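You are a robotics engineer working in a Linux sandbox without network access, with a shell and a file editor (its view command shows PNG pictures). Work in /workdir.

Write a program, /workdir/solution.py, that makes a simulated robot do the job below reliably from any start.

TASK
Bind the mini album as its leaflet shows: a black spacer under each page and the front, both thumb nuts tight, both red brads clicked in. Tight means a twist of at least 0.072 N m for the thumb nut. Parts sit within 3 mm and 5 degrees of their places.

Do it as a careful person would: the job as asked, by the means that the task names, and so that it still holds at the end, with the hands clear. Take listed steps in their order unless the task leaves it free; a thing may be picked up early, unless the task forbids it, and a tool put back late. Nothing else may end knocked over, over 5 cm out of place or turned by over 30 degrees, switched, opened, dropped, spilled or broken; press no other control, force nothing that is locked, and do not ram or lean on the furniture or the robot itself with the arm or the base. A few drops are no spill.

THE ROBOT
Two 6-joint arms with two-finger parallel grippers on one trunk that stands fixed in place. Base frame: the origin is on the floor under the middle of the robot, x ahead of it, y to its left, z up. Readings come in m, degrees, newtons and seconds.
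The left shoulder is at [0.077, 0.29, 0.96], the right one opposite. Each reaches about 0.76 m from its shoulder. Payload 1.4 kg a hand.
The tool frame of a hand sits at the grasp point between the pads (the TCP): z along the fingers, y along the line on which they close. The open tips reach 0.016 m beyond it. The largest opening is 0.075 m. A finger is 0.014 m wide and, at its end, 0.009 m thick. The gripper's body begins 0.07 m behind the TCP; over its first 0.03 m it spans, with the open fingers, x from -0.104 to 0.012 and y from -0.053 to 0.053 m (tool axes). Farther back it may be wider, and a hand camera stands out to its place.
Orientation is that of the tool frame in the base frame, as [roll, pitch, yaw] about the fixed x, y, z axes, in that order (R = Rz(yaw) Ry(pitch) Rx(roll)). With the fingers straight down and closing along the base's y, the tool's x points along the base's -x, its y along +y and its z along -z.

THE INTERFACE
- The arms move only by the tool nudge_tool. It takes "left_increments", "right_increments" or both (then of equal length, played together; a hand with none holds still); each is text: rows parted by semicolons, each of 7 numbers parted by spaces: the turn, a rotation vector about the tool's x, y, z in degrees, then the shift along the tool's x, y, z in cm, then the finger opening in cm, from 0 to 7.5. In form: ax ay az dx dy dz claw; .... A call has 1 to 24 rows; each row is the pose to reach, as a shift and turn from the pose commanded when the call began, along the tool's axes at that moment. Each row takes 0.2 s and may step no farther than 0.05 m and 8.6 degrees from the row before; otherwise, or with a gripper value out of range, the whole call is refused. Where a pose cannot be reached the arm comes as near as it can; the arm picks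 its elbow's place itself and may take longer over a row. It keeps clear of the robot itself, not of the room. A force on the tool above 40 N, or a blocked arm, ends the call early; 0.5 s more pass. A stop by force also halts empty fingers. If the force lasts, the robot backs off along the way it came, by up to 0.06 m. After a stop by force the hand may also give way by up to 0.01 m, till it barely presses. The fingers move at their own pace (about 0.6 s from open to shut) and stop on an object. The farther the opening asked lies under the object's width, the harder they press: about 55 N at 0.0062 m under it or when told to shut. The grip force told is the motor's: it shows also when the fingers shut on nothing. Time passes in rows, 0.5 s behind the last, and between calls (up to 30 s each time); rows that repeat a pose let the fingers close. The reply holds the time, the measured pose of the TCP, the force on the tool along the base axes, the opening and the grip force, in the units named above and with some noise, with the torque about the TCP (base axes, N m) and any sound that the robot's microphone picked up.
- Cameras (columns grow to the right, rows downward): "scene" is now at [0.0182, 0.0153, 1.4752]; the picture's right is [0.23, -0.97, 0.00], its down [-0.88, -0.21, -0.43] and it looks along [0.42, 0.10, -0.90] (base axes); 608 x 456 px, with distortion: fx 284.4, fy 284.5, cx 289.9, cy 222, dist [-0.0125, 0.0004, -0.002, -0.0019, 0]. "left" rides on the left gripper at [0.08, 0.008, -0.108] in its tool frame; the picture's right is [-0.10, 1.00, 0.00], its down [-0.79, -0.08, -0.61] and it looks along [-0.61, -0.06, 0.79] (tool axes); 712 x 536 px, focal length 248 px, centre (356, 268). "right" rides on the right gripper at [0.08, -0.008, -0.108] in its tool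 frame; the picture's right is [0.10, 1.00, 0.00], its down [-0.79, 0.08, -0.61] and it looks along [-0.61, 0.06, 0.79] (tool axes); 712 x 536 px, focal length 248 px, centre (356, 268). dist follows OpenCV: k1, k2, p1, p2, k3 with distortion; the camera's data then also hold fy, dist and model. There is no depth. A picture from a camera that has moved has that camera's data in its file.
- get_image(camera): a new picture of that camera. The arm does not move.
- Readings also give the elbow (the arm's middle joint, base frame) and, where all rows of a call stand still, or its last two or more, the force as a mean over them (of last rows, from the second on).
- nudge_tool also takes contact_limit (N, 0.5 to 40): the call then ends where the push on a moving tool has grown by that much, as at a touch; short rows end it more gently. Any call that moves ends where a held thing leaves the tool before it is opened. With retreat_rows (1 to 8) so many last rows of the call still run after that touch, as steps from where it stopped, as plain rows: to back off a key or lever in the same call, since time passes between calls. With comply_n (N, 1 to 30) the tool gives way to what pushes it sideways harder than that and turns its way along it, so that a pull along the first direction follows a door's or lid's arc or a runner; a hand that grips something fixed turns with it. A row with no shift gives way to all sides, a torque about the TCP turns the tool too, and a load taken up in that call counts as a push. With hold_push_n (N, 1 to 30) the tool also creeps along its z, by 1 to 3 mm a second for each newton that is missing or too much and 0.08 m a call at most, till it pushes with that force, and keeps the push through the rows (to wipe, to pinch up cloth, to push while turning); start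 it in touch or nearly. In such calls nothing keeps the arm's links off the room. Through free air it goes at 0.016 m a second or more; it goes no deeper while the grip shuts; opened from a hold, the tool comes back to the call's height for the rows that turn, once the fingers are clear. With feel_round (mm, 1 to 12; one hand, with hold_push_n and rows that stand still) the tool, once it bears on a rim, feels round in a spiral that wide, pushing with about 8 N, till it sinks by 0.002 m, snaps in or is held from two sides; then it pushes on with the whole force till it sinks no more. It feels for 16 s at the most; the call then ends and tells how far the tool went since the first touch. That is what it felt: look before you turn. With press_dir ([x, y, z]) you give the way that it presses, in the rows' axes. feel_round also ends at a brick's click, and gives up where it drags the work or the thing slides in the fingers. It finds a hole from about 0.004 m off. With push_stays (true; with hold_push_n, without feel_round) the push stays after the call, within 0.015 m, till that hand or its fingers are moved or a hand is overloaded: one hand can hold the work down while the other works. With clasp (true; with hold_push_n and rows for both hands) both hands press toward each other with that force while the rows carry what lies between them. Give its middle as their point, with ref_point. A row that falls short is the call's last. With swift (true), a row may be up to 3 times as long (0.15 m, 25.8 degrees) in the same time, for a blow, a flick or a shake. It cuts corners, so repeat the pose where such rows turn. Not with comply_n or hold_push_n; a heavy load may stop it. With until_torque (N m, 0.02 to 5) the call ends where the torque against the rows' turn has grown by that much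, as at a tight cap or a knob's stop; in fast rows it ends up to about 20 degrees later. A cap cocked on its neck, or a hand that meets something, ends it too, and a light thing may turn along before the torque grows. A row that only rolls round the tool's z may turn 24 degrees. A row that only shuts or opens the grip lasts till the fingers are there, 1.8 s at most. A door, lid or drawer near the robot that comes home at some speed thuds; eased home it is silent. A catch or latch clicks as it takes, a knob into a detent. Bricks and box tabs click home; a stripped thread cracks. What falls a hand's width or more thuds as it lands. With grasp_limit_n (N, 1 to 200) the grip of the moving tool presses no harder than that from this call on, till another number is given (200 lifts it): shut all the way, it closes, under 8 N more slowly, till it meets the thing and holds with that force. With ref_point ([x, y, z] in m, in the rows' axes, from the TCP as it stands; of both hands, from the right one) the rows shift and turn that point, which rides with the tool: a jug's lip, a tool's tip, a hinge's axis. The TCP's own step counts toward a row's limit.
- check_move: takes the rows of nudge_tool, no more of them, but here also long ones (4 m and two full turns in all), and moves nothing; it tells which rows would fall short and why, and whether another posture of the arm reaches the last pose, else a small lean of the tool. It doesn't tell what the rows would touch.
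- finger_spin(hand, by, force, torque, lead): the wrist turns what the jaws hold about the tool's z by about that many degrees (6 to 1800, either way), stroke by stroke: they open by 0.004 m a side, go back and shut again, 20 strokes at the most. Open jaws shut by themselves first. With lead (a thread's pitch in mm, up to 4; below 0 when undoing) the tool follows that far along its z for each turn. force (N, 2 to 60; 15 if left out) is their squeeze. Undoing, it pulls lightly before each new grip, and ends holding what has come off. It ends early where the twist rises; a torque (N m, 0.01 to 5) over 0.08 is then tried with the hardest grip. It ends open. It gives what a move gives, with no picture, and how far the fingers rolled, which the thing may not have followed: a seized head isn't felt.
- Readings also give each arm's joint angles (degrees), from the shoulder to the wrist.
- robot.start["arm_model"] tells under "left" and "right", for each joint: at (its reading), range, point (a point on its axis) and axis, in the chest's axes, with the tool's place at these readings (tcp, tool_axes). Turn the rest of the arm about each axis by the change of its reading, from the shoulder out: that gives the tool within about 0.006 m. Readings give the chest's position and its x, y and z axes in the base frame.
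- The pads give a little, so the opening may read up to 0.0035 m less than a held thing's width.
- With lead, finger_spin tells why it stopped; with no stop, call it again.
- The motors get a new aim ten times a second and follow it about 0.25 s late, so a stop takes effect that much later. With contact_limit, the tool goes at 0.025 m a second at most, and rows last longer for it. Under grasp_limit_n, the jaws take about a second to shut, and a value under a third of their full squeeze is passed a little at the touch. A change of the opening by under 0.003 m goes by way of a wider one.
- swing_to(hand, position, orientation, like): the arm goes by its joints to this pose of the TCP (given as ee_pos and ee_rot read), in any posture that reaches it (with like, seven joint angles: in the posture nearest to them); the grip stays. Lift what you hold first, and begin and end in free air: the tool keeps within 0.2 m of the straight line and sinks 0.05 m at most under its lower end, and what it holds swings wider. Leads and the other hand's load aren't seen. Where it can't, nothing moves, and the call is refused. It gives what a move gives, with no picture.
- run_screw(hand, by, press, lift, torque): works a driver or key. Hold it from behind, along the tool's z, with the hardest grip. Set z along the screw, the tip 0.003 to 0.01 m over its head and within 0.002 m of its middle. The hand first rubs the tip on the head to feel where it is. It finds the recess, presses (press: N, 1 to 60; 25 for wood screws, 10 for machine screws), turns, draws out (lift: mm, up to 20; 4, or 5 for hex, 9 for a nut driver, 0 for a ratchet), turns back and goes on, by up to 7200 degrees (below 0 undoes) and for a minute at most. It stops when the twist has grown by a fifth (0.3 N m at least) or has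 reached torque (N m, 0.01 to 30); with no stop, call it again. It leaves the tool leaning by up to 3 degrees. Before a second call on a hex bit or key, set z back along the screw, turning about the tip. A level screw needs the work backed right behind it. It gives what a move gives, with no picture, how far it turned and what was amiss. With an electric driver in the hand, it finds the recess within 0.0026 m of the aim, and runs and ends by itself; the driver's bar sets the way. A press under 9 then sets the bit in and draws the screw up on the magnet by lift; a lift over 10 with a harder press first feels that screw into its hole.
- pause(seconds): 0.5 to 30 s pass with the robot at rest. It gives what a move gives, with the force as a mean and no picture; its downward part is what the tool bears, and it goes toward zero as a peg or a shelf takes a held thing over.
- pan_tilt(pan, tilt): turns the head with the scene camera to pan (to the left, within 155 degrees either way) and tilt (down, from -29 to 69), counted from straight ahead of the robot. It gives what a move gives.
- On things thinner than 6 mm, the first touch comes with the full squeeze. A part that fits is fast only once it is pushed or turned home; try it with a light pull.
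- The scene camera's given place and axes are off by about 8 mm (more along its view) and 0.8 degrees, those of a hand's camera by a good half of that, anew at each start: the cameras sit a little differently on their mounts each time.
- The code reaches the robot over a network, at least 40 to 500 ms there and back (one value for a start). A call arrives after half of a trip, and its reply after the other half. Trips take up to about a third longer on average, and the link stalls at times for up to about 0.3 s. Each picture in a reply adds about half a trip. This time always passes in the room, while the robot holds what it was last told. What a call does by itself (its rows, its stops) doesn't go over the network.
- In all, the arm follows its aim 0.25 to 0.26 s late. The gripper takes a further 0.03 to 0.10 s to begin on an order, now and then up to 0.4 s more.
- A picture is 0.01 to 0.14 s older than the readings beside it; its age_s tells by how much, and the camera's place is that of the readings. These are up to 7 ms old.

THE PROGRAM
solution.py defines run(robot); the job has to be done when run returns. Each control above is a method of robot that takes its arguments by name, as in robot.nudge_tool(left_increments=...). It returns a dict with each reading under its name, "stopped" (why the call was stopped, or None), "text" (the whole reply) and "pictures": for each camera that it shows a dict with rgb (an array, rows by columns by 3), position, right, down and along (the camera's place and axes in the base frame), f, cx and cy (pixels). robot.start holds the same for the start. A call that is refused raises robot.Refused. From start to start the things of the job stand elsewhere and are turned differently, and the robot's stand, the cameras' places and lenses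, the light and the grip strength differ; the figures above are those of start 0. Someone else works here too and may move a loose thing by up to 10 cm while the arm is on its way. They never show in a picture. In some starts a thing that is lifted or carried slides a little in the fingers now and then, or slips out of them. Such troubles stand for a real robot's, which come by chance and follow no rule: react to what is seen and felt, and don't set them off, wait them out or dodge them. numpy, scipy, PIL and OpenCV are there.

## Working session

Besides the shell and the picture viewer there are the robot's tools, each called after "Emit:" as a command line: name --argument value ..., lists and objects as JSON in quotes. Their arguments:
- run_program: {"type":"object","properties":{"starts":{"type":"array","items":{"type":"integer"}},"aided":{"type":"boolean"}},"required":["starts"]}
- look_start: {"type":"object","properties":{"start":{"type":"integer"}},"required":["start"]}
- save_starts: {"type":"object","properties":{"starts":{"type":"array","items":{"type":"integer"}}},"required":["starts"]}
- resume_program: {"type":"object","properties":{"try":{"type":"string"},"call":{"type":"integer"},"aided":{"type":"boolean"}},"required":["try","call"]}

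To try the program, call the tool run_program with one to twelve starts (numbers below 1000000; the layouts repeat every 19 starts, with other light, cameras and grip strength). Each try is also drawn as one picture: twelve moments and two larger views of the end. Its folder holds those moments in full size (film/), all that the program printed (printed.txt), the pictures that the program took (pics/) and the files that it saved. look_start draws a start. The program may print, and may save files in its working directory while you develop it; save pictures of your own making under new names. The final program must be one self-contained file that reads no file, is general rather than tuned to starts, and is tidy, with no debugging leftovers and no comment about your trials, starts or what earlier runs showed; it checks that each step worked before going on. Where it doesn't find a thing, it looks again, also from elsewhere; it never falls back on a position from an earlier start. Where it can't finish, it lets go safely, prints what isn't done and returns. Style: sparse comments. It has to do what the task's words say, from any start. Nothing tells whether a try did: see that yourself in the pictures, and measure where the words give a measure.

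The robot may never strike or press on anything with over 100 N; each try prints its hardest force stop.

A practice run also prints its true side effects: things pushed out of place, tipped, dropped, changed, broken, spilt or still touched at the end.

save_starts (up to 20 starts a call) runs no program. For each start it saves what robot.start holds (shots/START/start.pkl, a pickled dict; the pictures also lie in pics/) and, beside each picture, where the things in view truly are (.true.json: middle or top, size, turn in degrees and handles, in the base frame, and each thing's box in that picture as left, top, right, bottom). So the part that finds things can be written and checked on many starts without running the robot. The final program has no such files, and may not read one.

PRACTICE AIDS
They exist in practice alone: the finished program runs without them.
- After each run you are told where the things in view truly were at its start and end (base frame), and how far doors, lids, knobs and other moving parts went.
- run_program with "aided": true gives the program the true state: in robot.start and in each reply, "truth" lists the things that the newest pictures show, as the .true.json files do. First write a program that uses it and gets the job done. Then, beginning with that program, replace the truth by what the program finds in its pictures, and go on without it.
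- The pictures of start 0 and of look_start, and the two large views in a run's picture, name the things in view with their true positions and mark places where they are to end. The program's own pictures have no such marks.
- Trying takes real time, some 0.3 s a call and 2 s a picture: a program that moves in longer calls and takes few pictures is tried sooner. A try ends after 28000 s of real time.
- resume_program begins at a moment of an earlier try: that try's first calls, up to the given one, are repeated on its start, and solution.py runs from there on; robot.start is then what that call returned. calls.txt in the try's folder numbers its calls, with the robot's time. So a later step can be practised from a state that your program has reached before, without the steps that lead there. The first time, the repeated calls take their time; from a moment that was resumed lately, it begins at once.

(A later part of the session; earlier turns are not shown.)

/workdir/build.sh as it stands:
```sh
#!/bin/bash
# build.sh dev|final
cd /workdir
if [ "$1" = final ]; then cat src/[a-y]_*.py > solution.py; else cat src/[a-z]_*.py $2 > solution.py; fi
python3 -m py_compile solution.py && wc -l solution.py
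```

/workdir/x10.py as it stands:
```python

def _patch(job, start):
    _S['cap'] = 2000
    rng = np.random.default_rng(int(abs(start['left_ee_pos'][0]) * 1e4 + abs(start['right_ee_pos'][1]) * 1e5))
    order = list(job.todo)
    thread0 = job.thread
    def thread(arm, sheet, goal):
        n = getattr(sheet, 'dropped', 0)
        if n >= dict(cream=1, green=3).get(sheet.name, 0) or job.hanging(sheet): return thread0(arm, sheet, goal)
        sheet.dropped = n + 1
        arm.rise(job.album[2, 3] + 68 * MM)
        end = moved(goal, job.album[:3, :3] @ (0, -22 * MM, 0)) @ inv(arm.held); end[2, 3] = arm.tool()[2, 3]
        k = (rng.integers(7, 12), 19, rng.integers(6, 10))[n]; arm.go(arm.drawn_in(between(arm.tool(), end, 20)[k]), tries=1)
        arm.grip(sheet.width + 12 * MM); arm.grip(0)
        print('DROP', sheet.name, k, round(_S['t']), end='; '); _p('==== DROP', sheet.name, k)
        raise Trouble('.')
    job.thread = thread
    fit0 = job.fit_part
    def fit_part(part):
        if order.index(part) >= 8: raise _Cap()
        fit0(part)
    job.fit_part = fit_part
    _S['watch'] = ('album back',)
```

```bash
cd /workdir && cat src/z_debug.py; cat an93.py; cat tr.sh; cat res.sh
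```

```text
# ---- dev only
import pickle, traceback, time as _time
np.set_printoptions(suppress=True, linewidth=200, precision=2)
_U = spread(1, 1, 1, 1)
_S = dict(n=0, job=None, depth=0, t=0)
_LOG = []
_F = open('trace.txt', 'w')


def _p(*a):
    print('%5.0f' % _S['t'], ' ' * _S['depth'], *a, flush=True, file=_F)


def _draw(view, items, sc=2, pad=25):
    im = cv2.resize(np.clip(view.rgb[..., ::-1] * 125, 0, 255).astype('u1'), None, fx=sc, fy=sc, interpolation=cv2.INTER_CUBIC); U = []
    for shapes, C, hidden in items:
        keep = view.hidden; view.hidden = hidden
        for s, p, n in outline(view, shapes, C):
            if len(p) < 3: continue
            u = view.pixels(apply(C, p)); o, w = trace(view, s, u, n, 2); U.append(u)
            for a, b, c in zip(u, o, w): cv2.circle(im, tuple(np.round(((a + .5) * sc - .5) * 4).astype(int)), 3, (0, 255, 0) if c > .3 and abs(b) < 1 else (0, 0, 255), -1, cv2.LINE_AA, 2)
        view.hidden = keep
    return im


def _flush():
    v = _S.get('view')
    if v is not None and v.fits:
        items = [(s, C, h) for sc, s, C, h in v.fits.values()]
        im = _draw(v, items)
        cv2.imwrite('o%03d.jpg' % v.num, im if v.dist is not None else im[::-1, ::-1][230:, 200:-200], [1, 85])
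    _S['view'] = None


_init0 = View.__init__
def _init(self, picture, camera):
    _init0(self, picture, camera); _flush(); _S['n'] += 1; self.num = _S['n']; self.fits = {}; _S['view'] = self
View.__init__ = _init
_fit0 = fit
def fit(view, shapes, start, sigma, reaches=(5, 4, 3, 2, 1.5)):
    f = _fit0(view, shapes, start, sigma, reaches)
    k = (shapes[0].colour, len(shapes))
    if reaches[-1] <= 1.5:
        if f.score >= view.fits.get(k, (0,))[0]: view.fits[k] = (f.score, shapes, inv(view.camera) @ f.T, view.hidden.copy())
        _LOG.append(('fit', view.num, k, view.camera, start, f))
        if _S.get('quiet') != view.num or 1: _S.setdefault('fits', []).append((view.num, k[0], round(f.score, 2), f.seen, twist(inv(start) @ f.T) / _U))
    return f
_look0 = Arm.look
def _look(self, table):
    v = _look0(self, table)
    _LOG.append(('look', v.num, self.side, v.picture if _KEEP else None, v.camera, self.tool(), self.mount, self.width, self.q, self.lag, self.read, self.held, table, _S['t']))
    return v
Arm.look = _look
_KEEP = False


def _fits():
    F = _S.pop('fits', [])
    best = {}
    for f in F: best.setdefault(f[:2], []).append(f)
    for k, L in best.items():
        b = max(L, key=lambda f: f[2]); _p('  o%03d' % b[0], *b[1:], '(%d fits)' % len(L) if len(L) > 1 else '')


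def _wrap(cls, name, after=None, before=None, nest=True):
    if not hasattr(cls, name): return
    f0 = getattr(cls, name)
    def f(self, *a, **k):
        if before: _fits(); _p(name, before(self, *a, **k))
        _S['depth'] += nest
        try: r = f0(self, *a, **k)
        except Trouble as e:
            _fits(); _p(name, 'TROUBLE', e); raise
        finally: _S['depth'] -= nest
        if after: _fits(); _p(name, '->', after(self, r, *a, **k))
        return r
    setattr(cls, name, f)


def _xyz(T): return 'None' if T is None else '%s yaw %.1f lean %.1f' % (np.round(T[:3, 3] * 1000, 1), yaw_of(T) / DEG, lean_of(T) / DEG)
_sense0 = Arm.sense
def _sense(self, reply):
    _sense0(self, reply); _S['t'] = reply['t']
    _LOG.append(('sense', self.side, self.q, self.read, reply[self.side + '_wrist_force'], reply[self.side + '_wrist_torque'], self.width, reply['t']))
    txt = reply['text']
    for line in txt.split('\n'):
        if line.strip() and not line.startswith(('t:', 'left_', 'right_', 'chest', 'head pan', 'arm_model')) and 'stops so far' not in line and 'joints allow' not in line and _S['calls']: _p('TEXT', line[:600])
    if reply['stopped']: _p('STOPPED', reply['stopped'])
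Arm.sense = _sense
_step0 = Arm.step
def _step(self, goal, pace, **k):
    q0, s0 = self.link(), self.slack
    r = _step0(self, goal, pace, **k)
    _LOG.append(('step', self.side, q0, goal, self.link(), s0))
    _S['steps'] = _S.get('steps', 0) + 1
    return r
Arm.step = _step
def _goafter(self, r, target, *a, **k):
    T = self.tool(); n = _S.pop('steps', 0)
    return '%s x%d off %s %s F %s w %.1f' % (np.round(target[:3, 3] * 1000), n, (T - target)[:3, 3] * 1000, turn_of(T @ inv(target)) / DEG, self.reply[self.side + '_wrist_force'], self.width * 1000)
_wrap(Arm, 'go', _goafter, nest=False)
def _playafter(self, r, path, forces=0, **k):
    T = self.tool(); target = path[-1]; A = _S['job'].album[:3, :3].T
    _S['yaw'] = yaw_of(T)
    return '%s off %s %s F %s M %s w %.1f f %.1f %s' % (r, A @ (T - target)[:3, 3] * 1000, A @ turn_of(T @ inv(target)) / DEG, self.reply[self.side + '_wrist_force'], self.reply[self.side + '_wrist_torque'], self.width * 1000, np.max(forces), k.get('until_torque', ''))
_wrap(Arm, 'play', _playafter, nest=False)
_wrap(Arm, 'feel', None, lambda s, top, sway, *a: 'sway %s' % np.round(abs(sway @ _S['job'].album[:3, :2]).sum(0) * 1000, 1), nest=False)
_wrap(Job, 'knob_height', lambda s, r, arm, nut, seat: '%s hand %s head %.0f' % (r and round(r * 1000, 2), apply(inv(seat) @ arm.tool(), (0, 0, TIP * MM)) * 1000, s.heading(arm, seat) / DEG), nest=False)
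_wrap(Job, 'turn', lambda s, r, arm, nut, seat, a, *b, **k: '%.2f a %.0f sum %.0f head %.1f g %s' % (r / DEG, a / DEG, nut.turned / DEG, s.heading(arm, seat) / DEG, arm.reply[arm.side + '_grip_force']), nest=False)
_wrap(Job, 'seated', lambda s, r, arm, sheet, goal: '%s %s' % (r, twist(inv(goal) @ sheet.T) / _U), nest=False)
_wrap(Job, 'find', lambda s, r, k, *a: _xyz(k.T), lambda s, k, *a: k.name)
_wrap(Job, 'topple', None, lambda s, *a: '==== TOPPLE')
_wrap(Arm, 'grip', lambda s, r, *a, **k: 'w %.1f f %s' % (s.width * 1000, s.reply[s.side + '_grip_force']), nest=False)
_learn0 = Arm.learn
def _learn(self, view, found, known):
    rel = inv(view.camera) @ found.T; b = twist(inv(known) @ self.actual(view.link) @ self.mount @ rel) / _U
    _learn0(self, view, found, known); _fits()
    _p('learn', b, '->', twist(inv(known) @ view.camera @ rel) / _U)
Arm.learn = _learn
_wrap(Job, 'calibrate', lambda s, r, a: '%s J %s sag %s base %s tool %s' % (a.side, a.errors[:6] / DEG, a.errors[6:9] / DEG, a.errors[9:12] / MM, a.errors[12:18] / _U))
_wrap(Job, 'find_album', lambda s, r: _xyz(s.album))
_wrap(Job, 'plumb', lambda s, r, e: _xyz(s.album))
_wrap(Job, 'survey', lambda s, r, v, name, *a: ' | '.join('%s %s' % (h.name, _xyz(h.T)) for h in s.left(name)))
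_wrap(Job, 'sight_knob', lambda s, r, arm, k, *a: '%s %s sd %s' % (r, _xyz(k.T), np.sqrt(np.diag(k.doubt)) * 1000), nest=False)
_wrap(Job, 'sight_fellow', lambda s, r, a, b, k: _xyz(k.T))
_wrap(Job, 'tow', lambda s, r, a, b, k: _xyz(k.T))
_wrap(Job, 'scout', lambda s, r, k: _xyz(k.T))
_wrap(Job, 'recover', lambda s, r, k: _xyz(k.T), lambda s, k: k.name)
_wrap(Job, 'plan', lambda s, r, sheet, *a: r and '%s w%.0f cost %.0f %s grip %s tilt %.0f' % (sheet.name, sheet.width / MM, r[0], r[1].side, np.round(r[2][:3, 3] * 1000), np.degrees(np.arcsin(r[2][2, 0])) * -1), nest=False)
_wrap(Job, 'sight', lambda s, r, arm, sheet, *a: '%s %s' % (r, _xyz(sheet.T)), nest=False)
_wrap(Job, 'check', lambda s, r, arm, part: (s.hole_offsets(arm, part) / MM).ravel() if isinstance(part, Sheet) else '%s rz %.1f' % (s.album[:3, :3].T @ s.offset(arm, s.album @ s.seat(part)) / MM, arm.read[2, 3] / MM), nest=False)
_wrap(Job, 'enter', lambda s, r, *a: 'in' if r else 'NOT IN', lambda s, arm, k, *a: k.name)
_wrap(Job, 'push_home', lambda s, r, *a: r, lambda s, *a: '')
_wrap(Job, 'take', lambda s, r, *a: r)
_wrap(Job, 'drag', None, lambda s, k: '==== DRAG')
_wrap(Job, 'bring_home', None, lambda s, k: '==== HOME')
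_wrap(Job, 'true_up', lambda s, r: '==== trued', lambda s: '==== TRUEUP')
_wrap(Job, 'find_back', lambda s, r, *a: '==== back %s' % (None if r is None else twist(inv(s.album) @ r) / _U))
_wrap(Job, 'shift_back', None, lambda s, *a: '==== SHIFT')
_wrap(Job, 'gaps', lambda s, r, *a: r if r is None else r / MM, nest=False)
_wrap(Job, 'pat', None, lambda s, a, *r: r)
for _n in ('bind', 'screw_on', 'click_in'): _wrap(Job, _n, None, lambda s, part: '==== %s call %d' % (part.name, _S['calls']))
def _truth(things):
    A = inv(level((.377, -.026, .76), -45 * DEG)); out = []
    for t in things['things'] if isinstance(things, dict) else things:
        p = apply(A, t['centre']) * 1000
        if norm(p[:2]) < 70 and t['name'] in _S.get('watch', ('thumb nut', 'berry brad', 'album back', 'album front')):
            out.append('%s %s y%.0f t%.0f' % (t['name'].split()[1], np.round(p, 1), t['yaw'], t['tilt']))
    if out: _p('TRUE', ' | '.join(out))
_asl0 = find_aslant
def find_aslant(view, shapes, centre, radius):
    r = _asl0(view, shapes, centre, radius); _S.pop('fits', None)
    for T in r:
        f = _fit0(view, shapes, T, spread(1, 1, 1, 1), (2, 1.5)); _p('==== aslant o%03d' % view.num, _xyz(T), 'score %.2f agree %.2f' % (f.score, agreement(view, shapes, T)))
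    if not r: _p('==== aslant o%03d none' % view.num)
    return r
_lock0 = lock_on
def lock_on(view, shapes, T, shifts):
    r = _lock0(view, shapes, T, shifts); _p('  lock', (r[0] - T)[:3, 3] * 1000, round(r[1], 2)); return r
class _Cap(Exception): pass
class _Proxy:
    def __init__(s, r): s.r = r; s.start = r.start; s.Refused = r.Refused
    def __getattr__(s, n):
        def f(**k):
            _S['calls'] += 1
            if _S['t'] > _S.get('cap', 1e9): raise _Cap('cap')
            r = getattr(s.r, n)(**k)
            if n == 'get_image' and 'truth' in r: _truth(r['truth'])
            return r
        return f
_S['calls'] = 0
_run0 = run
_Job0 = Job.__init__
def _Job(self, robot):
    _Job0(self, robot); _S['job'] = self
    if '_patch' in globals(): _patch(self, robot.start)
Job.__init__ = _Job
def run(robot):
    try: _run0(_Proxy(robot))
    except _Cap: print('cap; left', len(_S['job'].todo))
    except Exception: _fits(); print(traceback.format_exc()[-400:]); _p(traceback.format_exc())
    _flush(); pickle.dump([tuple(tuple(x) if isinstance(x, Fit) else x for x in l) for l in _LOG], open('log.pkl', 'wb'))
import sys,re,glob
for d in sorted(glob.glob('runs/%s_start*'%sys.argv[1]),key=lambda d:int(d.split('start')[1])):
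    out=[];cur=None
    for l in open(d+'/trace.txt'):
        m=re.match(r' *(\d+) ',l)
        if not m: continue
        t=int(m.group(1))
        if '==== DROP' in l: cur=dict(t=t,name=l.split()[3],k=l.split()[4],ev='');out.append(cur)
        elif cur is not None:
            if 'aslant' in l and 'none' in l: cur['ev']+='n'
            elif 'find ->' in l: cur['ev']+='f' if 'None' not in l else 'N'
            elif 'sight -> False' in l: cur['ev']+='s'
            elif 'take -> True' in l: cur['ev']+='T'
            elif 'take -> False' in l: cur['ev']+='x'
            elif 'DRAG' in l: cur['ev']+='D'
            elif 'TOPPLE' in l: cur['ev']+='P'
            elif 'SPOIL' in l: cur['ev']+='~'
            elif 'SHIFT' in l: cur['ev']+='S'
            elif 'bind TROUBLE' in l and cur['t']!=t: cur['ev']+='!'
            elif 'seated -> True' in l: cur['dt']=t-cur['t'];cur=None
    print(d.split('start')[1],' | '.join('%s@%d %s %s'%(c['name'][:3],c['t'],c['ev'][:24],c.get('dt','-')) for c in out))
#!/bin/bash
# tr.sh RUN from to [cols]
awk -v a=$2 -v b=$3 '$1+0>=a && $1+0<=b' /workdir/runs/$1/trace.txt | grep -v "learn\|walnut" | sed 's/  */ /g; s/\[ /[/g; s/ \]/]/g' | cut -c1-${4:-150}
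#!/bin/bash
# res.sh extra.py|- DIR:CALL ...
cd /workdir
python3 - "$@" <<'P'
import base64,zlib,sys
S=[(int(a.split(':')[1]),base64.b64encode(zlib.compress(open('runs/%s/state%s.pkl'%tuple(a.split(':')),'rb').read()))) for a in sys.argv[2:]]
open('xs.py','w').write('\n_STATE=%r\n'%S+(open(sys.argv[1]).read() if sys.argv[1]!='-' else ''))
P
./build.sh dev xs.py
```

```bash
cd /workdir && ./build.sh dev x10.py
```

```text
2199 solution.py
```

Emit:
run_program --starts '[233,237,235,231,236,232]'

```text
start 233: the program ran to its end; ended at 839 s after 429 calls; force stops 0; side effects: none; picture: runs/033_start233/film.png
truly, at the start (base frame, m): spacer strip middle [0.427, 0.142, 0.76], turned 48.0 degrees; album page middle [0.282, 0.1, 0.761], turned -126.0 degrees; spacer strip middle [0.461, 0.11, 0.76], turned 48.0 degrees; album page middle [0.591, -0.221, 0.761], turned 40.0 degrees; spacer strip middle [0.496, 0.078, 0.76], turned 48.0 degrees; album page middle [0.534, -0.151, 0.761], turned 40.0 degrees; spacer strip middle [0.531, 0.047, 0.76], turned 48.0 degrees; album page middle [0.209, 0.152, 0.761], turned -126.0 degrees; spacer strip middle [0.566, 0.015, 0.76], turned 48.0 degrees; album front middle [0.327, 0.228, 0.759], turned -44.0 degrees; thumb nut middle [0.506, -0.051, 0.752], turned -121.0 degrees; berry brad middle [0.689, -0.055, 0.757], turned -141.0 degrees; thumb nut middle [0.678, -0.125, 0.752], turned -127.0 degrees; berry brad middle [0.721, -0.094, 0.757], turned -141.0 degrees; page rest middle [0.245, 0.126, 0.751], turned -36.0 degrees; cover rest middle [0.327, 0.228, 0.751], turned 46.0 degrees
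truly, at the end (base frame, m): spacer strip middle [0.427, 0.142, 0.76], turned 48.0 degrees; album page middle [0.376, -0.027, 0.767], turned -45.0 degrees; spacer strip middle [0.391, -0.012, 0.779], turned -45.0 degrees; album page middle [0.376, -0.026, 0.772], turned -45.0 degrees; spacer strip middle [0.391, -0.011, 0.774], turned -45.0 degrees; album page middle [0.377, -0.026, 0.778], turned -45.0 degrees; spacer strip middle [0.391, -0.012, 0.768], turned -45.0 degrees; album page middle [0.376, -0.026, 0.784], turned -45.0 degrees; spacer strip middle [0.391, -0.011, 0.762], turned -45.0 degrees; album front middle [0.327, 0.228, 0.759], turned -44.0 degrees; album back middle [0.376, -0.026, 0.778], turned -45.0 degrees; spacer rest middle [0.496, 0.078, 0.751], turned -42.0 degrees; page rest middle [0.245, 0.126, 0.751], turned -36.0 degrees; page rest middle [0.563, -0.186, 0.751], turned -50.0 degrees; red gift box right lid wing middle [0.205, 0.432, 0.746], turned to 0.0 degrees (shut 90.0, open 0.0); cover rest middle [0.327, 0.228, 0.751], turned 46.0 degrees
truly, parts that move: red gift box right lid wing turns from 90 (shut) to 0 (open) degrees: 0 at the start, 0 to 0 on the way, 0 at the end; red gift box lid turns from 90 (shut) to 0 (open) degrees: -0 at the start, -0 to -0 on the way, -0 at the end; red gift box right inner wall turns from 90 (shut) to 0 (open) degrees: 0 at the start, 0 to 0 on the way, 0 at the end; red gift box right back ear turns from 90 (shut) to 0 (open) degrees: 0 at the start, 0 to 0 on the way, 0 at the end; red gift box right wall top turns from 90 (shut) to 0 (open) degrees: -0 at the start, -0 to -0 on the way, -0 at the end
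DROP cream 11 376; .
DROP green 10 574; .
DROP green 19 656; .
DROP green 8 734; .
cap; left 6

start 237: the program ran to its end; ended at 765 s after 418 calls; force stops 0; side effects: none; picture: runs/033_start237/film.png
truly, at the start (base frame, m): spacer strip middle [0.411, 0.162, 0.76], turned 44.0 degrees; album page middle [0.268, 0.123, 0.761], turned -140.0 degrees; spacer strip middle [0.444, 0.128, 0.76], turned 44.0 degrees; album page middle [0.563, -0.187, 0.761], turned 49.0 degrees; spacer strip middle [0.476, 0.094, 0.76], turned 44.0 degrees; album page middle [0.495, -0.128, 0.761], turned 49.0 degrees; spacer strip middle [0.509, 0.06, 0.76], turned 44.0 degrees; album page middle [0.21, 0.192, 0.761], turned -140.0 degrees; spacer strip middle [0.541, 0.026, 0.76], turned 44.0 degrees; album front middle [0.319, 0.286, 0.759], turned -37.0 degrees; thumb nut middle [0.596, -0.076, 0.752], turned -132.0 degrees; berry brad middle [0.637, -0.037, 0.757], turned -126.0 degrees; thumb nut middle [0.62, 0.024, 0.752], turned -111.0 degrees; berry brad middle [0.677, -0.067, 0.757], turned -126.0 degrees; cover rest middle [0.319, 0.286, 0.751], turned 53.0 degrees; page rest middle [0.239, 0.157, 0.751], turned -50.0 degrees
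truly, at the end (base frame, m): spacer strip middle [0.411, 0.162, 0.76], turned 44.0 degrees; album page middle [0.376, -0.026, 0.767], turned -45.0 degrees; spacer strip middle [0.391, -0.012, 0.779], turned -45.0 degrees; album page middle [0.376, -0.026, 0.772], turned -45.0 degrees; spacer strip middle [0.391, -0.012, 0.774], turned -45.0 degrees; album page middle [0.377, -0.026, 0.778], turned -45.0 degrees; spacer strip middle [0.391, -0.011, 0.768], turned -45.0 degrees; album page middle [0.376, -0.027, 0.784], turned -45.0 degrees; spacer strip middle [0.391, -0.012, 0.762], turned -45.0 degrees; album front middle [0.319, 0.286, 0.759], turned -37.0 degrees; thumb nut middle [0.596, -0.076, 0.752], turned -132.0 degrees; berry brad middle [0.637, -0.037, 0.757], turned -126.0 degrees; thumb nut middle [0.62, 0.024, 0.752], turned -111.0 degrees; berry brad middle [0.677, -0.067, 0.757], turned -126.0 degrees; album back middle [0.376, -0.026, 0.778], turned -45.0 degrees; spacer rest middle [0.476, 0.094, 0.751], turned -46.0 degrees
truly, parts that move: red gift box right lid wing turns from 90 (shut) to 0 (open) degrees: 0 at the start, 0 to 0 on the way, 0 at the end; red gift box right inner wall turns from 90 (shut) to 0 (open) degrees: 0 at the start, 0 to 0 on the way, 0 at the end; red gift box right back ear turns from 90 (shut) to 0 (open) degrees: 0 at the start, 0 to 0 on the way, 0 at the end
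DROP cream 8 345; .
DROP green 11 530; .
DROP green 19 601; .
DROP green 9 674; .
cap; left 6

start 235: the program ran to its end; ended at 816 s after 442 calls; force stops 0; side effects: none; picture: runs/033_start235/film.png
truly, at the start (base frame, m): spacer strip middle [0.422, 0.133, 0.76], turned 48.0 degrees; album page middle [0.257, 0.102, 0.761], turned -153.0 degrees; spacer strip middle [0.458, 0.102, 0.76], turned 48.0 degrees; album page middle [0.579, -0.232, 0.761], turned 46.0 degrees; spacer strip middle [0.493, 0.071, 0.76], turned 48.0 degrees; album page middle [0.514, -0.169, 0.761], turned 46.0 degrees; spacer strip middle [0.528, 0.04, 0.76], turned 48.0 degrees; album page middle [0.217, 0.183, 0.761], turned -153.0 degrees; spacer strip middle [0.563, 0.008, 0.76], turned 48.0 degrees; album front middle [0.339, 0.239, 0.759], turned -36.0 degrees; thumb nut middle [0.486, -0.093, 0.752], turned -125.0 degrees; thumb nut middle [0.608, -0.128, 0.752], turned -150.0 degrees; page rest middle [0.237, 0.142, 0.751], turned -63.0 degrees; cover rest middle [0.339, 0.239, 0.751], turned 54.0 degrees; album back middle [0.377, -0.026, 0.778], turned -45.0 degrees; red gift box right inner wall middle [0.145, 0.279, 0.746], turned to 0.0 degrees (shut 90.0, open 0.0)
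truly, at the end (base frame, m): spacer strip middle [0.422, 0.133, 0.76], turned 48.0 degrees; album page middle [0.375, -0.026, 0.767], turned -45.0 degrees; spacer strip middle [0.391, -0.012, 0.779], turned -46.0 degrees; album page middle [0.376, -0.026, 0.772], turned -45.0 degrees; spacer strip middle [0.391, -0.012, 0.774], turned -45.0 degrees; album page middle [0.377, -0.026, 0.778], turned -45.0 degrees; spacer strip middle [0.39, -0.011, 0.768], turned -45.0 degrees; album page middle [0.376, -0.026, 0.784], turned -45.0 degrees; spacer strip middle [0.391, -0.012, 0.762], turned -45.0 degrees; album front middle [0.339, 0.239, 0.759], turned -36.0 degrees; thumb nut middle [0.486, -0.093, 0.752], turned -125.0 degrees; thumb nut middle [0.608, -0.128, 0.752], turned -150.0 degrees; album back middle [0.376, -0.026, 0.778], turned -45.0 degrees; spacer rest middle [0.493, 0.071, 0.751], turned -42.0 degrees; page rest middle [0.236, 0.141, 0.751], turned -64.0 degrees; page rest middle [0.547, -0.2, 0.751], turned -44.0 degrees
truly, parts that move: red gift box right inner wall turns from 90 (shut) to 0 (open) degrees: 0 at the start, 0 to 0 on the way, 0 at the end; red gift box right lid wing turns from 90 (shut) to 0 (open) degrees: 0 at the start, 0 to 0 on the way, 0 at the end; red gift box right back ear turns from 90 (shut) to 0 (open) degrees: 0 at the start, 0 to 0 on the way, 0 at the end; red gift box lid turns from 90 (shut) to 0 (open) degrees: -0 at the start, -0 to -0 on the way, -0 at the end; red gift box tuck flap turns from 90 (shut) to 0 (open) degrees: -0 at the start, -0 to -0 on the way, -0 at the end
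DROP cream 7 333; .
DROP green 7 543; .
DROP green 19 628; .
DROP green 7 721; .
cap; left 6

start 231: the program ran to its end; ended at 865 s after 439 calls; force stops 0; side effects: none; picture: runs/033_start231/film.png
truly, at the start (base frame, m): spacer strip middle [0.411, 0.158, 0.76], turned 40.0 degrees; album page middle [0.268, 0.111, 0.761], turned -138.0 degrees; spacer strip middle [0.441, 0.122, 0.76], turned 40.0 degrees; album page middle [0.556, -0.195, 0.761], turned 50.0 degrees; spacer strip middle [0.471, 0.086, 0.76], turned 40.0 degrees; album page middle [0.487, -0.137, 0.761], turned 50.0 degrees; spacer strip middle [0.501, 0.05, 0.76], turned 40.0 degrees; album page middle [0.208, 0.178, 0.761], turned -138.0 degrees; spacer strip middle [0.532, 0.014, 0.76], turned 40.0 degrees; album front middle [0.3, 0.264, 0.759], turned -51.0 degrees; thumb nut middle [0.592, -0.1, 0.752], turned -112.0 degrees; berry brad middle [0.637, -0.021, 0.757], turned -139.0 degrees; thumb nut middle [0.652, -0.123, 0.752], turned -115.0 degrees; berry brad middle [0.67, -0.059, 0.757], turned -139.0 degrees; page rest middle [0.238, 0.144, 0.751], turned -48.0 degrees; cover rest middle [0.3, 0.264, 0.751], turned 39.0 degrees
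truly, at the end (base frame, m): spacer strip middle [0.412, 0.156, 0.76], turned 38.0 degrees; album page middle [0.377, -0.026, 0.767], turned -45.0 degrees; spacer strip middle [0.391, -0.012, 0.779], turned -45.0 degrees; album page middle [0.377, -0.026, 0.772], turned -45.0 degrees; spacer strip middle [0.392, -0.012, 0.774], turned -45.0 degrees; album page middle [0.377, -0.026, 0.778], turned -45.0 degrees; spacer strip middle [0.392, -0.012, 0.768], turned -45.0 degrees; album page middle [0.376, -0.026, 0.784], turned -45.0 degrees; spacer strip middle [0.391, -0.012, 0.762], turned -45.0 degrees; album front middle [0.3, 0.264, 0.759], turned -51.0 degrees; thumb nut middle [0.592, -0.1, 0.752], turned -112.0 degrees; berry brad middle [0.637, -0.021, 0.757], turned -139.0 degrees; berry brad middle [0.67, -0.059, 0.757], turned -139.0 degrees; album back middle [0.377, -0.026, 0.778], turned -45.0 degrees; spacer rest middle [0.471, 0.086, 0.751], turned -50.0 degrees; page rest middle [0.522, -0.166, 0.751], turned -40.0 degrees
truly, parts that move: red gift box right lid wing turns from 90 (shut) to 0 (open) degrees: 0 at the start, 0 to 0 on the way, 0 at the end; red gift box right back ear turns from 90 (shut) to 0 (open) degrees: 0 at the start, 0 to 0 on the way, 0 at the end; red gift box lid turns from 90 (shut) to 0 (open) degrees: -0 at the start, -0 to -0 on the way, -0 at the end; red gift box tuck flap turns from 90 (shut) to 0 (open) degrees: -0 at the start, -0 to -0 on the way, -0 at the end; red gift box right inner wall turns from 90 (shut) to 0 (open) degrees: 0 at the start, 0 to 0 on the way, 0 at the end; red gift box right wall top turns from 90 (shut) to 0 (open) degrees: -0 at the start, -0 to -0 on the way, -0 at the end
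DROP cream 10 393; .
DROP green 11 592; .
the left arm was stopped: stopped in row 4 (left hand): the held thing left the tool; the commanded pose is now the measured one
DROP green 19 676; .
DROP green 6 755; .
cap; left 6

start 236: the program ran to its end; ended at 800 s after 482 calls; force stops 0; side effects: none; picture: runs/033_start236/film.png
truly, at the start (base frame, m): spacer strip middle [0.428, 0.125, 0.76], turned 45.0 degrees; album page middle [0.272, 0.127, 0.761], turned -137.0 degrees; spacer strip middle [0.461, 0.092, 0.76], turned 45.0 degrees; album page middle [0.572, -0.208, 0.761], turned 45.0 degrees; spacer strip middle [0.495, 0.059, 0.76], turned 45.0 degrees; album page middle [0.509, -0.144, 0.761], turned 45.0 degrees; spacer strip middle [0.528, 0.026, 0.76], turned 45.0 degrees; album page middle [0.211, 0.193, 0.761], turned -137.0 degrees; spacer strip middle [0.561, -0.008, 0.76], turned 45.0 degrees; album front middle [0.36, 0.218, 0.759], turned -37.0 degrees; thumb nut middle [0.599, -0.069, 0.752], turned -115.0 degrees; berry brad middle [0.656, -0.053, 0.757], turned -129.0 degrees; thumb nut middle [0.664, -0.159, 0.752], turned -146.0 degrees; berry brad middle [0.694, -0.085, 0.757], turned -129.0 degrees; page rest middle [0.242, 0.16, 0.751], turned -47.0 degrees; cover rest middle [0.36, 0.218, 0.751], turned 53.0 degrees
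truly, at the end (base frame, m): spacer strip middle [0.428, 0.125, 0.76], turned 45.0 degrees; album page middle [0.377, -0.026, 0.767], turned -45.0 degrees; spacer strip middle [0.392, -0.011, 0.779], turned -44.0 degrees; album page middle [0.378, -0.027, 0.772], turned -44.0 degrees; album page middle [0.378, -0.026, 0.778], turned -44.0 degrees; spacer strip middle [0.392, -0.012, 0.768], turned -45.0 degrees; album page middle [0.378, -0.026, 0.784], turned -45.0 degrees; album front middle [0.36, 0.218, 0.759], turned -37.0 degrees; album back middle [0.378, -0.026, 0.778], turned -45.0 degrees; spacer rest middle [0.495, 0.059, 0.751], turned -45.0 degrees; page rest middle [0.54, -0.176, 0.751], turned -45.0 degrees; page rest middle [0.238, 0.168, 0.751], turned -47.0 degrees; cover rest middle [0.36, 0.218, 0.751], turned 53.0 degrees; brad block middle [0.675, -0.069, 0.75], turned -39.0 degrees; mini album leaflet middle [0.623, 0.211, 0.878], turned -46.0 degrees
truly, parts that move: red gift box right lid wing turns from 90 (shut) to 0 (open) degrees: 0 at the start, 0 to 0 on the way, 0 at the end; red gift box right inner wall turns from 90 (shut) to 0 (open) degrees: 0 at the start, 0 to 0 on the way, 0 at the end; red gift box lid turns from 90 (shut) to 0 (open) degrees: -0 at the start, -0 to -0 on the way, -0 at the end; red gift box right back ear turns from 90 (shut) to 0 (open) degrees: 0 at the start, 0 to 0 on the way, 0 at the end
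DROP cream 9 344; .
DROP green 8 509; .
DROP green 19 575; .
DROP green 8 641; .
something is in the way of the fingers
something is in the way of the fingers
cap; left 6

start 232: the program ran to its end; ended at 738 s after 452 calls; force stops 0; side effects: none; picture: runs/033_start232/film.png
truly, at the start (base frame, m): spacer strip middle [0.398, 0.142, 0.76], turned 51.0 degrees; album page middle [0.276, 0.13, 0.761], turned -129.0 degrees; spacer strip middle [0.434, 0.112, 0.76], turned 51.0 degrees; album page middle [0.574, -0.19, 0.761], turned 41.0 degrees; spacer strip middle [0.471, 0.083, 0.76], turned 51.0 degrees; album page middle [0.514, -0.123, 0.761], turned 41.0 degrees; spacer strip middle [0.507, 0.053, 0.76], turned 51.0 degrees; album page middle [0.206, 0.187, 0.761], turned -129.0 degrees; spacer strip middle [0.543, 0.023, 0.76], turned 51.0 degrees; album front middle [0.33, 0.281, 0.759], turned -74.0 degrees; thumb nut middle [0.582, -0.061, 0.752], turned -139.0 degrees; berry brad middle [0.617, 0.001, 0.757], turned -145.0 degrees; thumb nut middle [0.679, -0.113, 0.752], turned -117.0 degrees; berry brad middle [0.646, -0.04, 0.757], turned -145.0 degrees; page rest middle [0.241, 0.158, 0.751], turned -39.0 degrees; album back middle [0.377, -0.026, 0.778], turned -45.0 degrees
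truly, at the end (base frame, m): spacer strip middle [0.398, 0.142, 0.76], turned 51.0 degrees; album page middle [0.376, -0.026, 0.767], turned -45.0 degrees; spacer strip middle [0.391, -0.012, 0.779], turned -45.0 degrees; album page middle [0.376, -0.026, 0.772], turned -45.0 degrees; spacer strip middle [0.391, -0.011, 0.774], turned -45.0 degrees; album page middle [0.378, -0.026, 0.778], turned -45.0 degrees; spacer strip middle [0.391, -0.011, 0.768], turned -45.0 degrees; album page middle [0.377, -0.025, 0.784], turned -45.0 degrees; spacer strip middle [0.391, -0.012, 0.762], turned -45.0 degrees; album front middle [0.33, 0.281, 0.759], turned -74.0 degrees; berry brad middle [0.617, 0.001, 0.757], turned -145.0 degrees; berry brad middle [0.646, -0.04, 0.757], turned -145.0 degrees; album back middle [0.377, -0.026, 0.778], turned -45.0 degrees; spacer rest middle [0.471, 0.083, 0.751], turned -39.0 degrees; page rest middle [0.544, -0.157, 0.751], turned -48.0 degrees; page rest middle [0.241, 0.158, 0.751], turned -39.0 degrees
truly, parts that move: red gift box right lid wing turns from 90 (shut) to 0 (open) degrees: 0 at the start, 0 to 0 on the way, 0 at the end; red gift box right back ear turns from 90 (shut) to 0 (open) degrees: 0 at the start, 0 to 0 on the way, 0 at the end; red gift box right inner wall turns from 90 (shut) to 0 (open) degrees: 0 at the start, 0 to 0 on the way, 0 at the end; red gift box lid turns from 90 (shut) to 0 (open) degrees: -0 at the start, -0 to -0 on the way, -0 at the end
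DROP cream 7 328; .
DROP green 9 516; .
DROP green 19 585; .
DROP green 8 647; .
cap; left 6
```

```bash
cd /workdir && python3 an93.py 033 && for d in runs/033_*; do echo $d; grep -h "find_album ->\|plumb ->" $d/trace.txt | cut -c1-120; done; grep -c "w68" runs/033_*/trace.txt; cp -r src src_v12b
```

```text
231 cre@393 fTT 95 | gre@592 fT!fT - | gre@676 fTT - | gre@755 fTT 109
232 cre@328 fTT 79 | gre@516 fTT - | gre@585 fxTT - | gre@647 fTT 91
233 cre@376 fTT 91 | gre@574 fTT - | gre@656 fTT - | gre@734 fTT 104
235 cre@333 fTT 82 | gre@543 fTT - | gre@628 nnfTT - | gre@721 fTT 95
236 cre@344 fTT 70 | gre@509 fTT - | gre@575 fTT - | gre@641 fxx!!DfTT 158
237 cre@345 fTT 80 | gre@530 fTT - | gre@601 fxTxT - | gre@674 fTT 91
runs/033_start231
    4  find_album -> [371.9 -22.6 756.6] yaw -44.9 lean 0.0
   10  plumb -> [368.8 -22.3 762.9] yaw -44.9 lean 0.0
runs/033_start232
    5  find_album -> [379.8 -13.2 764.9] yaw -45.4 lean 0.0
   10  plumb -> [383.6 -13.4 757.5] yaw -45.4 lean 0.0
runs/033_start233
    5  find_album -> [379.  -17.2 748.6] yaw -44.9 lean 0.0
   11  plumb -> [371.9 -16.6 763. ] yaw -44.9 lean 0.0
runs/033_start235
    4  find_album -> [365.3 -41.1 755. ] yaw -45.1 lean 0.0
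   10  plumb -> [359.2 -40.4 767.8] yaw -45.1 lean 0.0
runs/033_start236
    5  find_album -> [383.7 -21.7 775.4] yaw -44.8 lean 0.0
   10  plumb -> [390.9 -22.  761.5] yaw -44.8 lean 0.0
runs/033_start237
    4  find_album -> [376.4 -26.4 756.1] yaw -45.7 lean 0.0
   10  plumb -> [374.9 -26.2 759.1] yaw -45.7 lean 0.0
runs/033_start231/trace.txt:1
runs/033_start232/trace.txt:2
runs/033_start233/trace.txt:1
runs/033_start235/trace.txt:1
runs/033_start236/trace.txt:0
runs/033_start237/trace.txt:2
```

```bash
cd /workdir && ./tr.sh 033_start236 641 800 150 | grep -v " o[0-9][0-9][0-9] \| go -> \|grip ->" | head -70
```

```text
 641 ==== DROP green 8
 641 bind TROUBLE .
 641 recover green
 643 recover -> None
 643 find green
 645 find -> [321.3 61.5 758.8] yaw 13.5 lean 7.7
 645 bind ==== green call 380
 645 bring_home ==== HOME
 645 plan -> green w34 cost 8 left grip [-0. -8. 15.] tilt 0
 650 sight -> True [320.6 61.2 759.1] yaw 13.6 lean 6.9
 652 sight -> True [320.8 61.4 758.9] yaw 13.5 lean 7.4
 659 play -> None off [7.77 -1.08 6.03] [-0.1 -1.83 -0.16] F [-0.1, -0.6, 5.9] M [-0.06, -0.16, 0.06] w 42.7 f 1.5 
 662 take -> False
 662 bind ==== green call 392
 662 bring_home ==== HOME
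 662 plan -> green w34 cost 13 left grip [12. -8. 15.] tilt 0
 663 sight -> True [321.4 61.5 759.] yaw 13.7 lean 7.6
 666 sight -> True [320.3 60.7 759.2] yaw 13.6 lean 7.6
 672 play -> None off [1.56 0.46 4.92] [0.09 -0.45 -0.02] F [-1.2, 1.9, 10.7] M [-0.14, -0.31, 0.05] w 42.6 f 1.5 
 674 take -> False
 674 bind ==== green call 403
 674 bring_home ==== HOME
 674 plan -> green w58 cost 17 left grip [-9. 0. 12.] tilt -10
 677 sight -> True [320.6 60.7 758.7] yaw 13.6 lean 8.1
 680 sight -> True [320. 61.2 758.6] yaw 13.6 lean 7.9
 684 take TROUBLE something is in the way of the fingers
 684 bring_home TROUBLE something is in the way of the fingers
 684 bind TROUBLE something is in the way of the fingers
 684 recover green
 687 recover -> [320. 61.2 758.6] yaw 13.6 lean 7.9
 687 bind ==== green call 414
 687 bring_home ==== HOME
 687 plan -> green w58 cost 25 left grip [12. 0. 12.] tilt 0
 688 sight -> True [321. 61.4 758.8] yaw 13.7 lean 7.9
 690 sight -> True [320.6 61.8 758.6] yaw 13.8 lean 7.8
 694 take TROUBLE something is in the way of the fingers
 694 bring_home TROUBLE something is in the way of the fingers
 694 bind TROUBLE something is in the way of the fingers
 694 recover green
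 697 recover -> [320.6 61.8 758.6] yaw 13.8 lean 7.8
 697 bind ==== green call 423
 697 bring_home ==== HOME
 697 drag ==== DRAG
 697 plan -> green w0 cost 21 left grip [-0. -9. 15.] tilt 0
 698 sight -> True [320.8 61.6 759.] yaw 13.6 lean 7.6
 700 sight -> True [320.2 61.4 758.7] yaw 13.6 lean 8.0
 707 play -> None off [2.73 -0.5 -2.12] [-0.78 -0.67 0.28] F [1.4, -2.5, -0.3] M [-0.06, -0.01, 0.02] w 4.6 f 3.5 
 709 find green
 714 find -> [316.4 70.2 757.4] yaw 17.9 lean 7.4
 714 bind ==== green call 434
 714 bring_home ==== HOME
 714 plan -> green w34 cost 8 left grip [-0. -8. 15.] tilt 0
 722 sight -> True [315.9 69.7 757.] yaw 18.3 lean 7.1
 724 sight -> True [315.5 69.5 756.8] yaw 18.3 lean 7.2
 728 play -> None off [-1.23 0.62 0.26] [-0.2 0.39 0.28] F [-1.4, 0.8, 2.6] M [-0.07, -0.04, 0.03] w 43.5 f 1.5 
 730 take -> True
 740 true_up ==== TRUEUP
 748 find_back -> ==== back [0.29 -0.85 0.35 -0.04 0.3 0.62]
 748 true_up -> ==== trued
 748 bind ==== green call 455
 748 plan -> green w58 cost 26 left grip [-0. 0. 12.] tilt 0
 757 sight -> True [285.9 130.2 762.] yaw 42.6 lean 0.6
 759 sight -> True [284.9 129.4 761.8] yaw 42.4 lean 0.3
 762 take -> True
 768 check -> [0.28 -20.4 13.77 0.28 -19.86 13.57]
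 770 check -> [-0.12 0.13 5.07 -0.12 0.06 4.74]
 770 feel sway [2.5 2.5]
 776 play -> None off [2.15 0.49 -0.79] [0.14 -0.57 0.14] F [2.3, -3.7, 1.2] M [0.03, 0.02, -0.02] w 56.7 f 2.2 
 776 check -> [2.13 -0.8 -0.2 2.12 -0.78 0.55]
 776 feel sway [1.8 1.8]
```

```bash
cd /workdir && ./build.sh dev
```

```text
2176 solution.py
```

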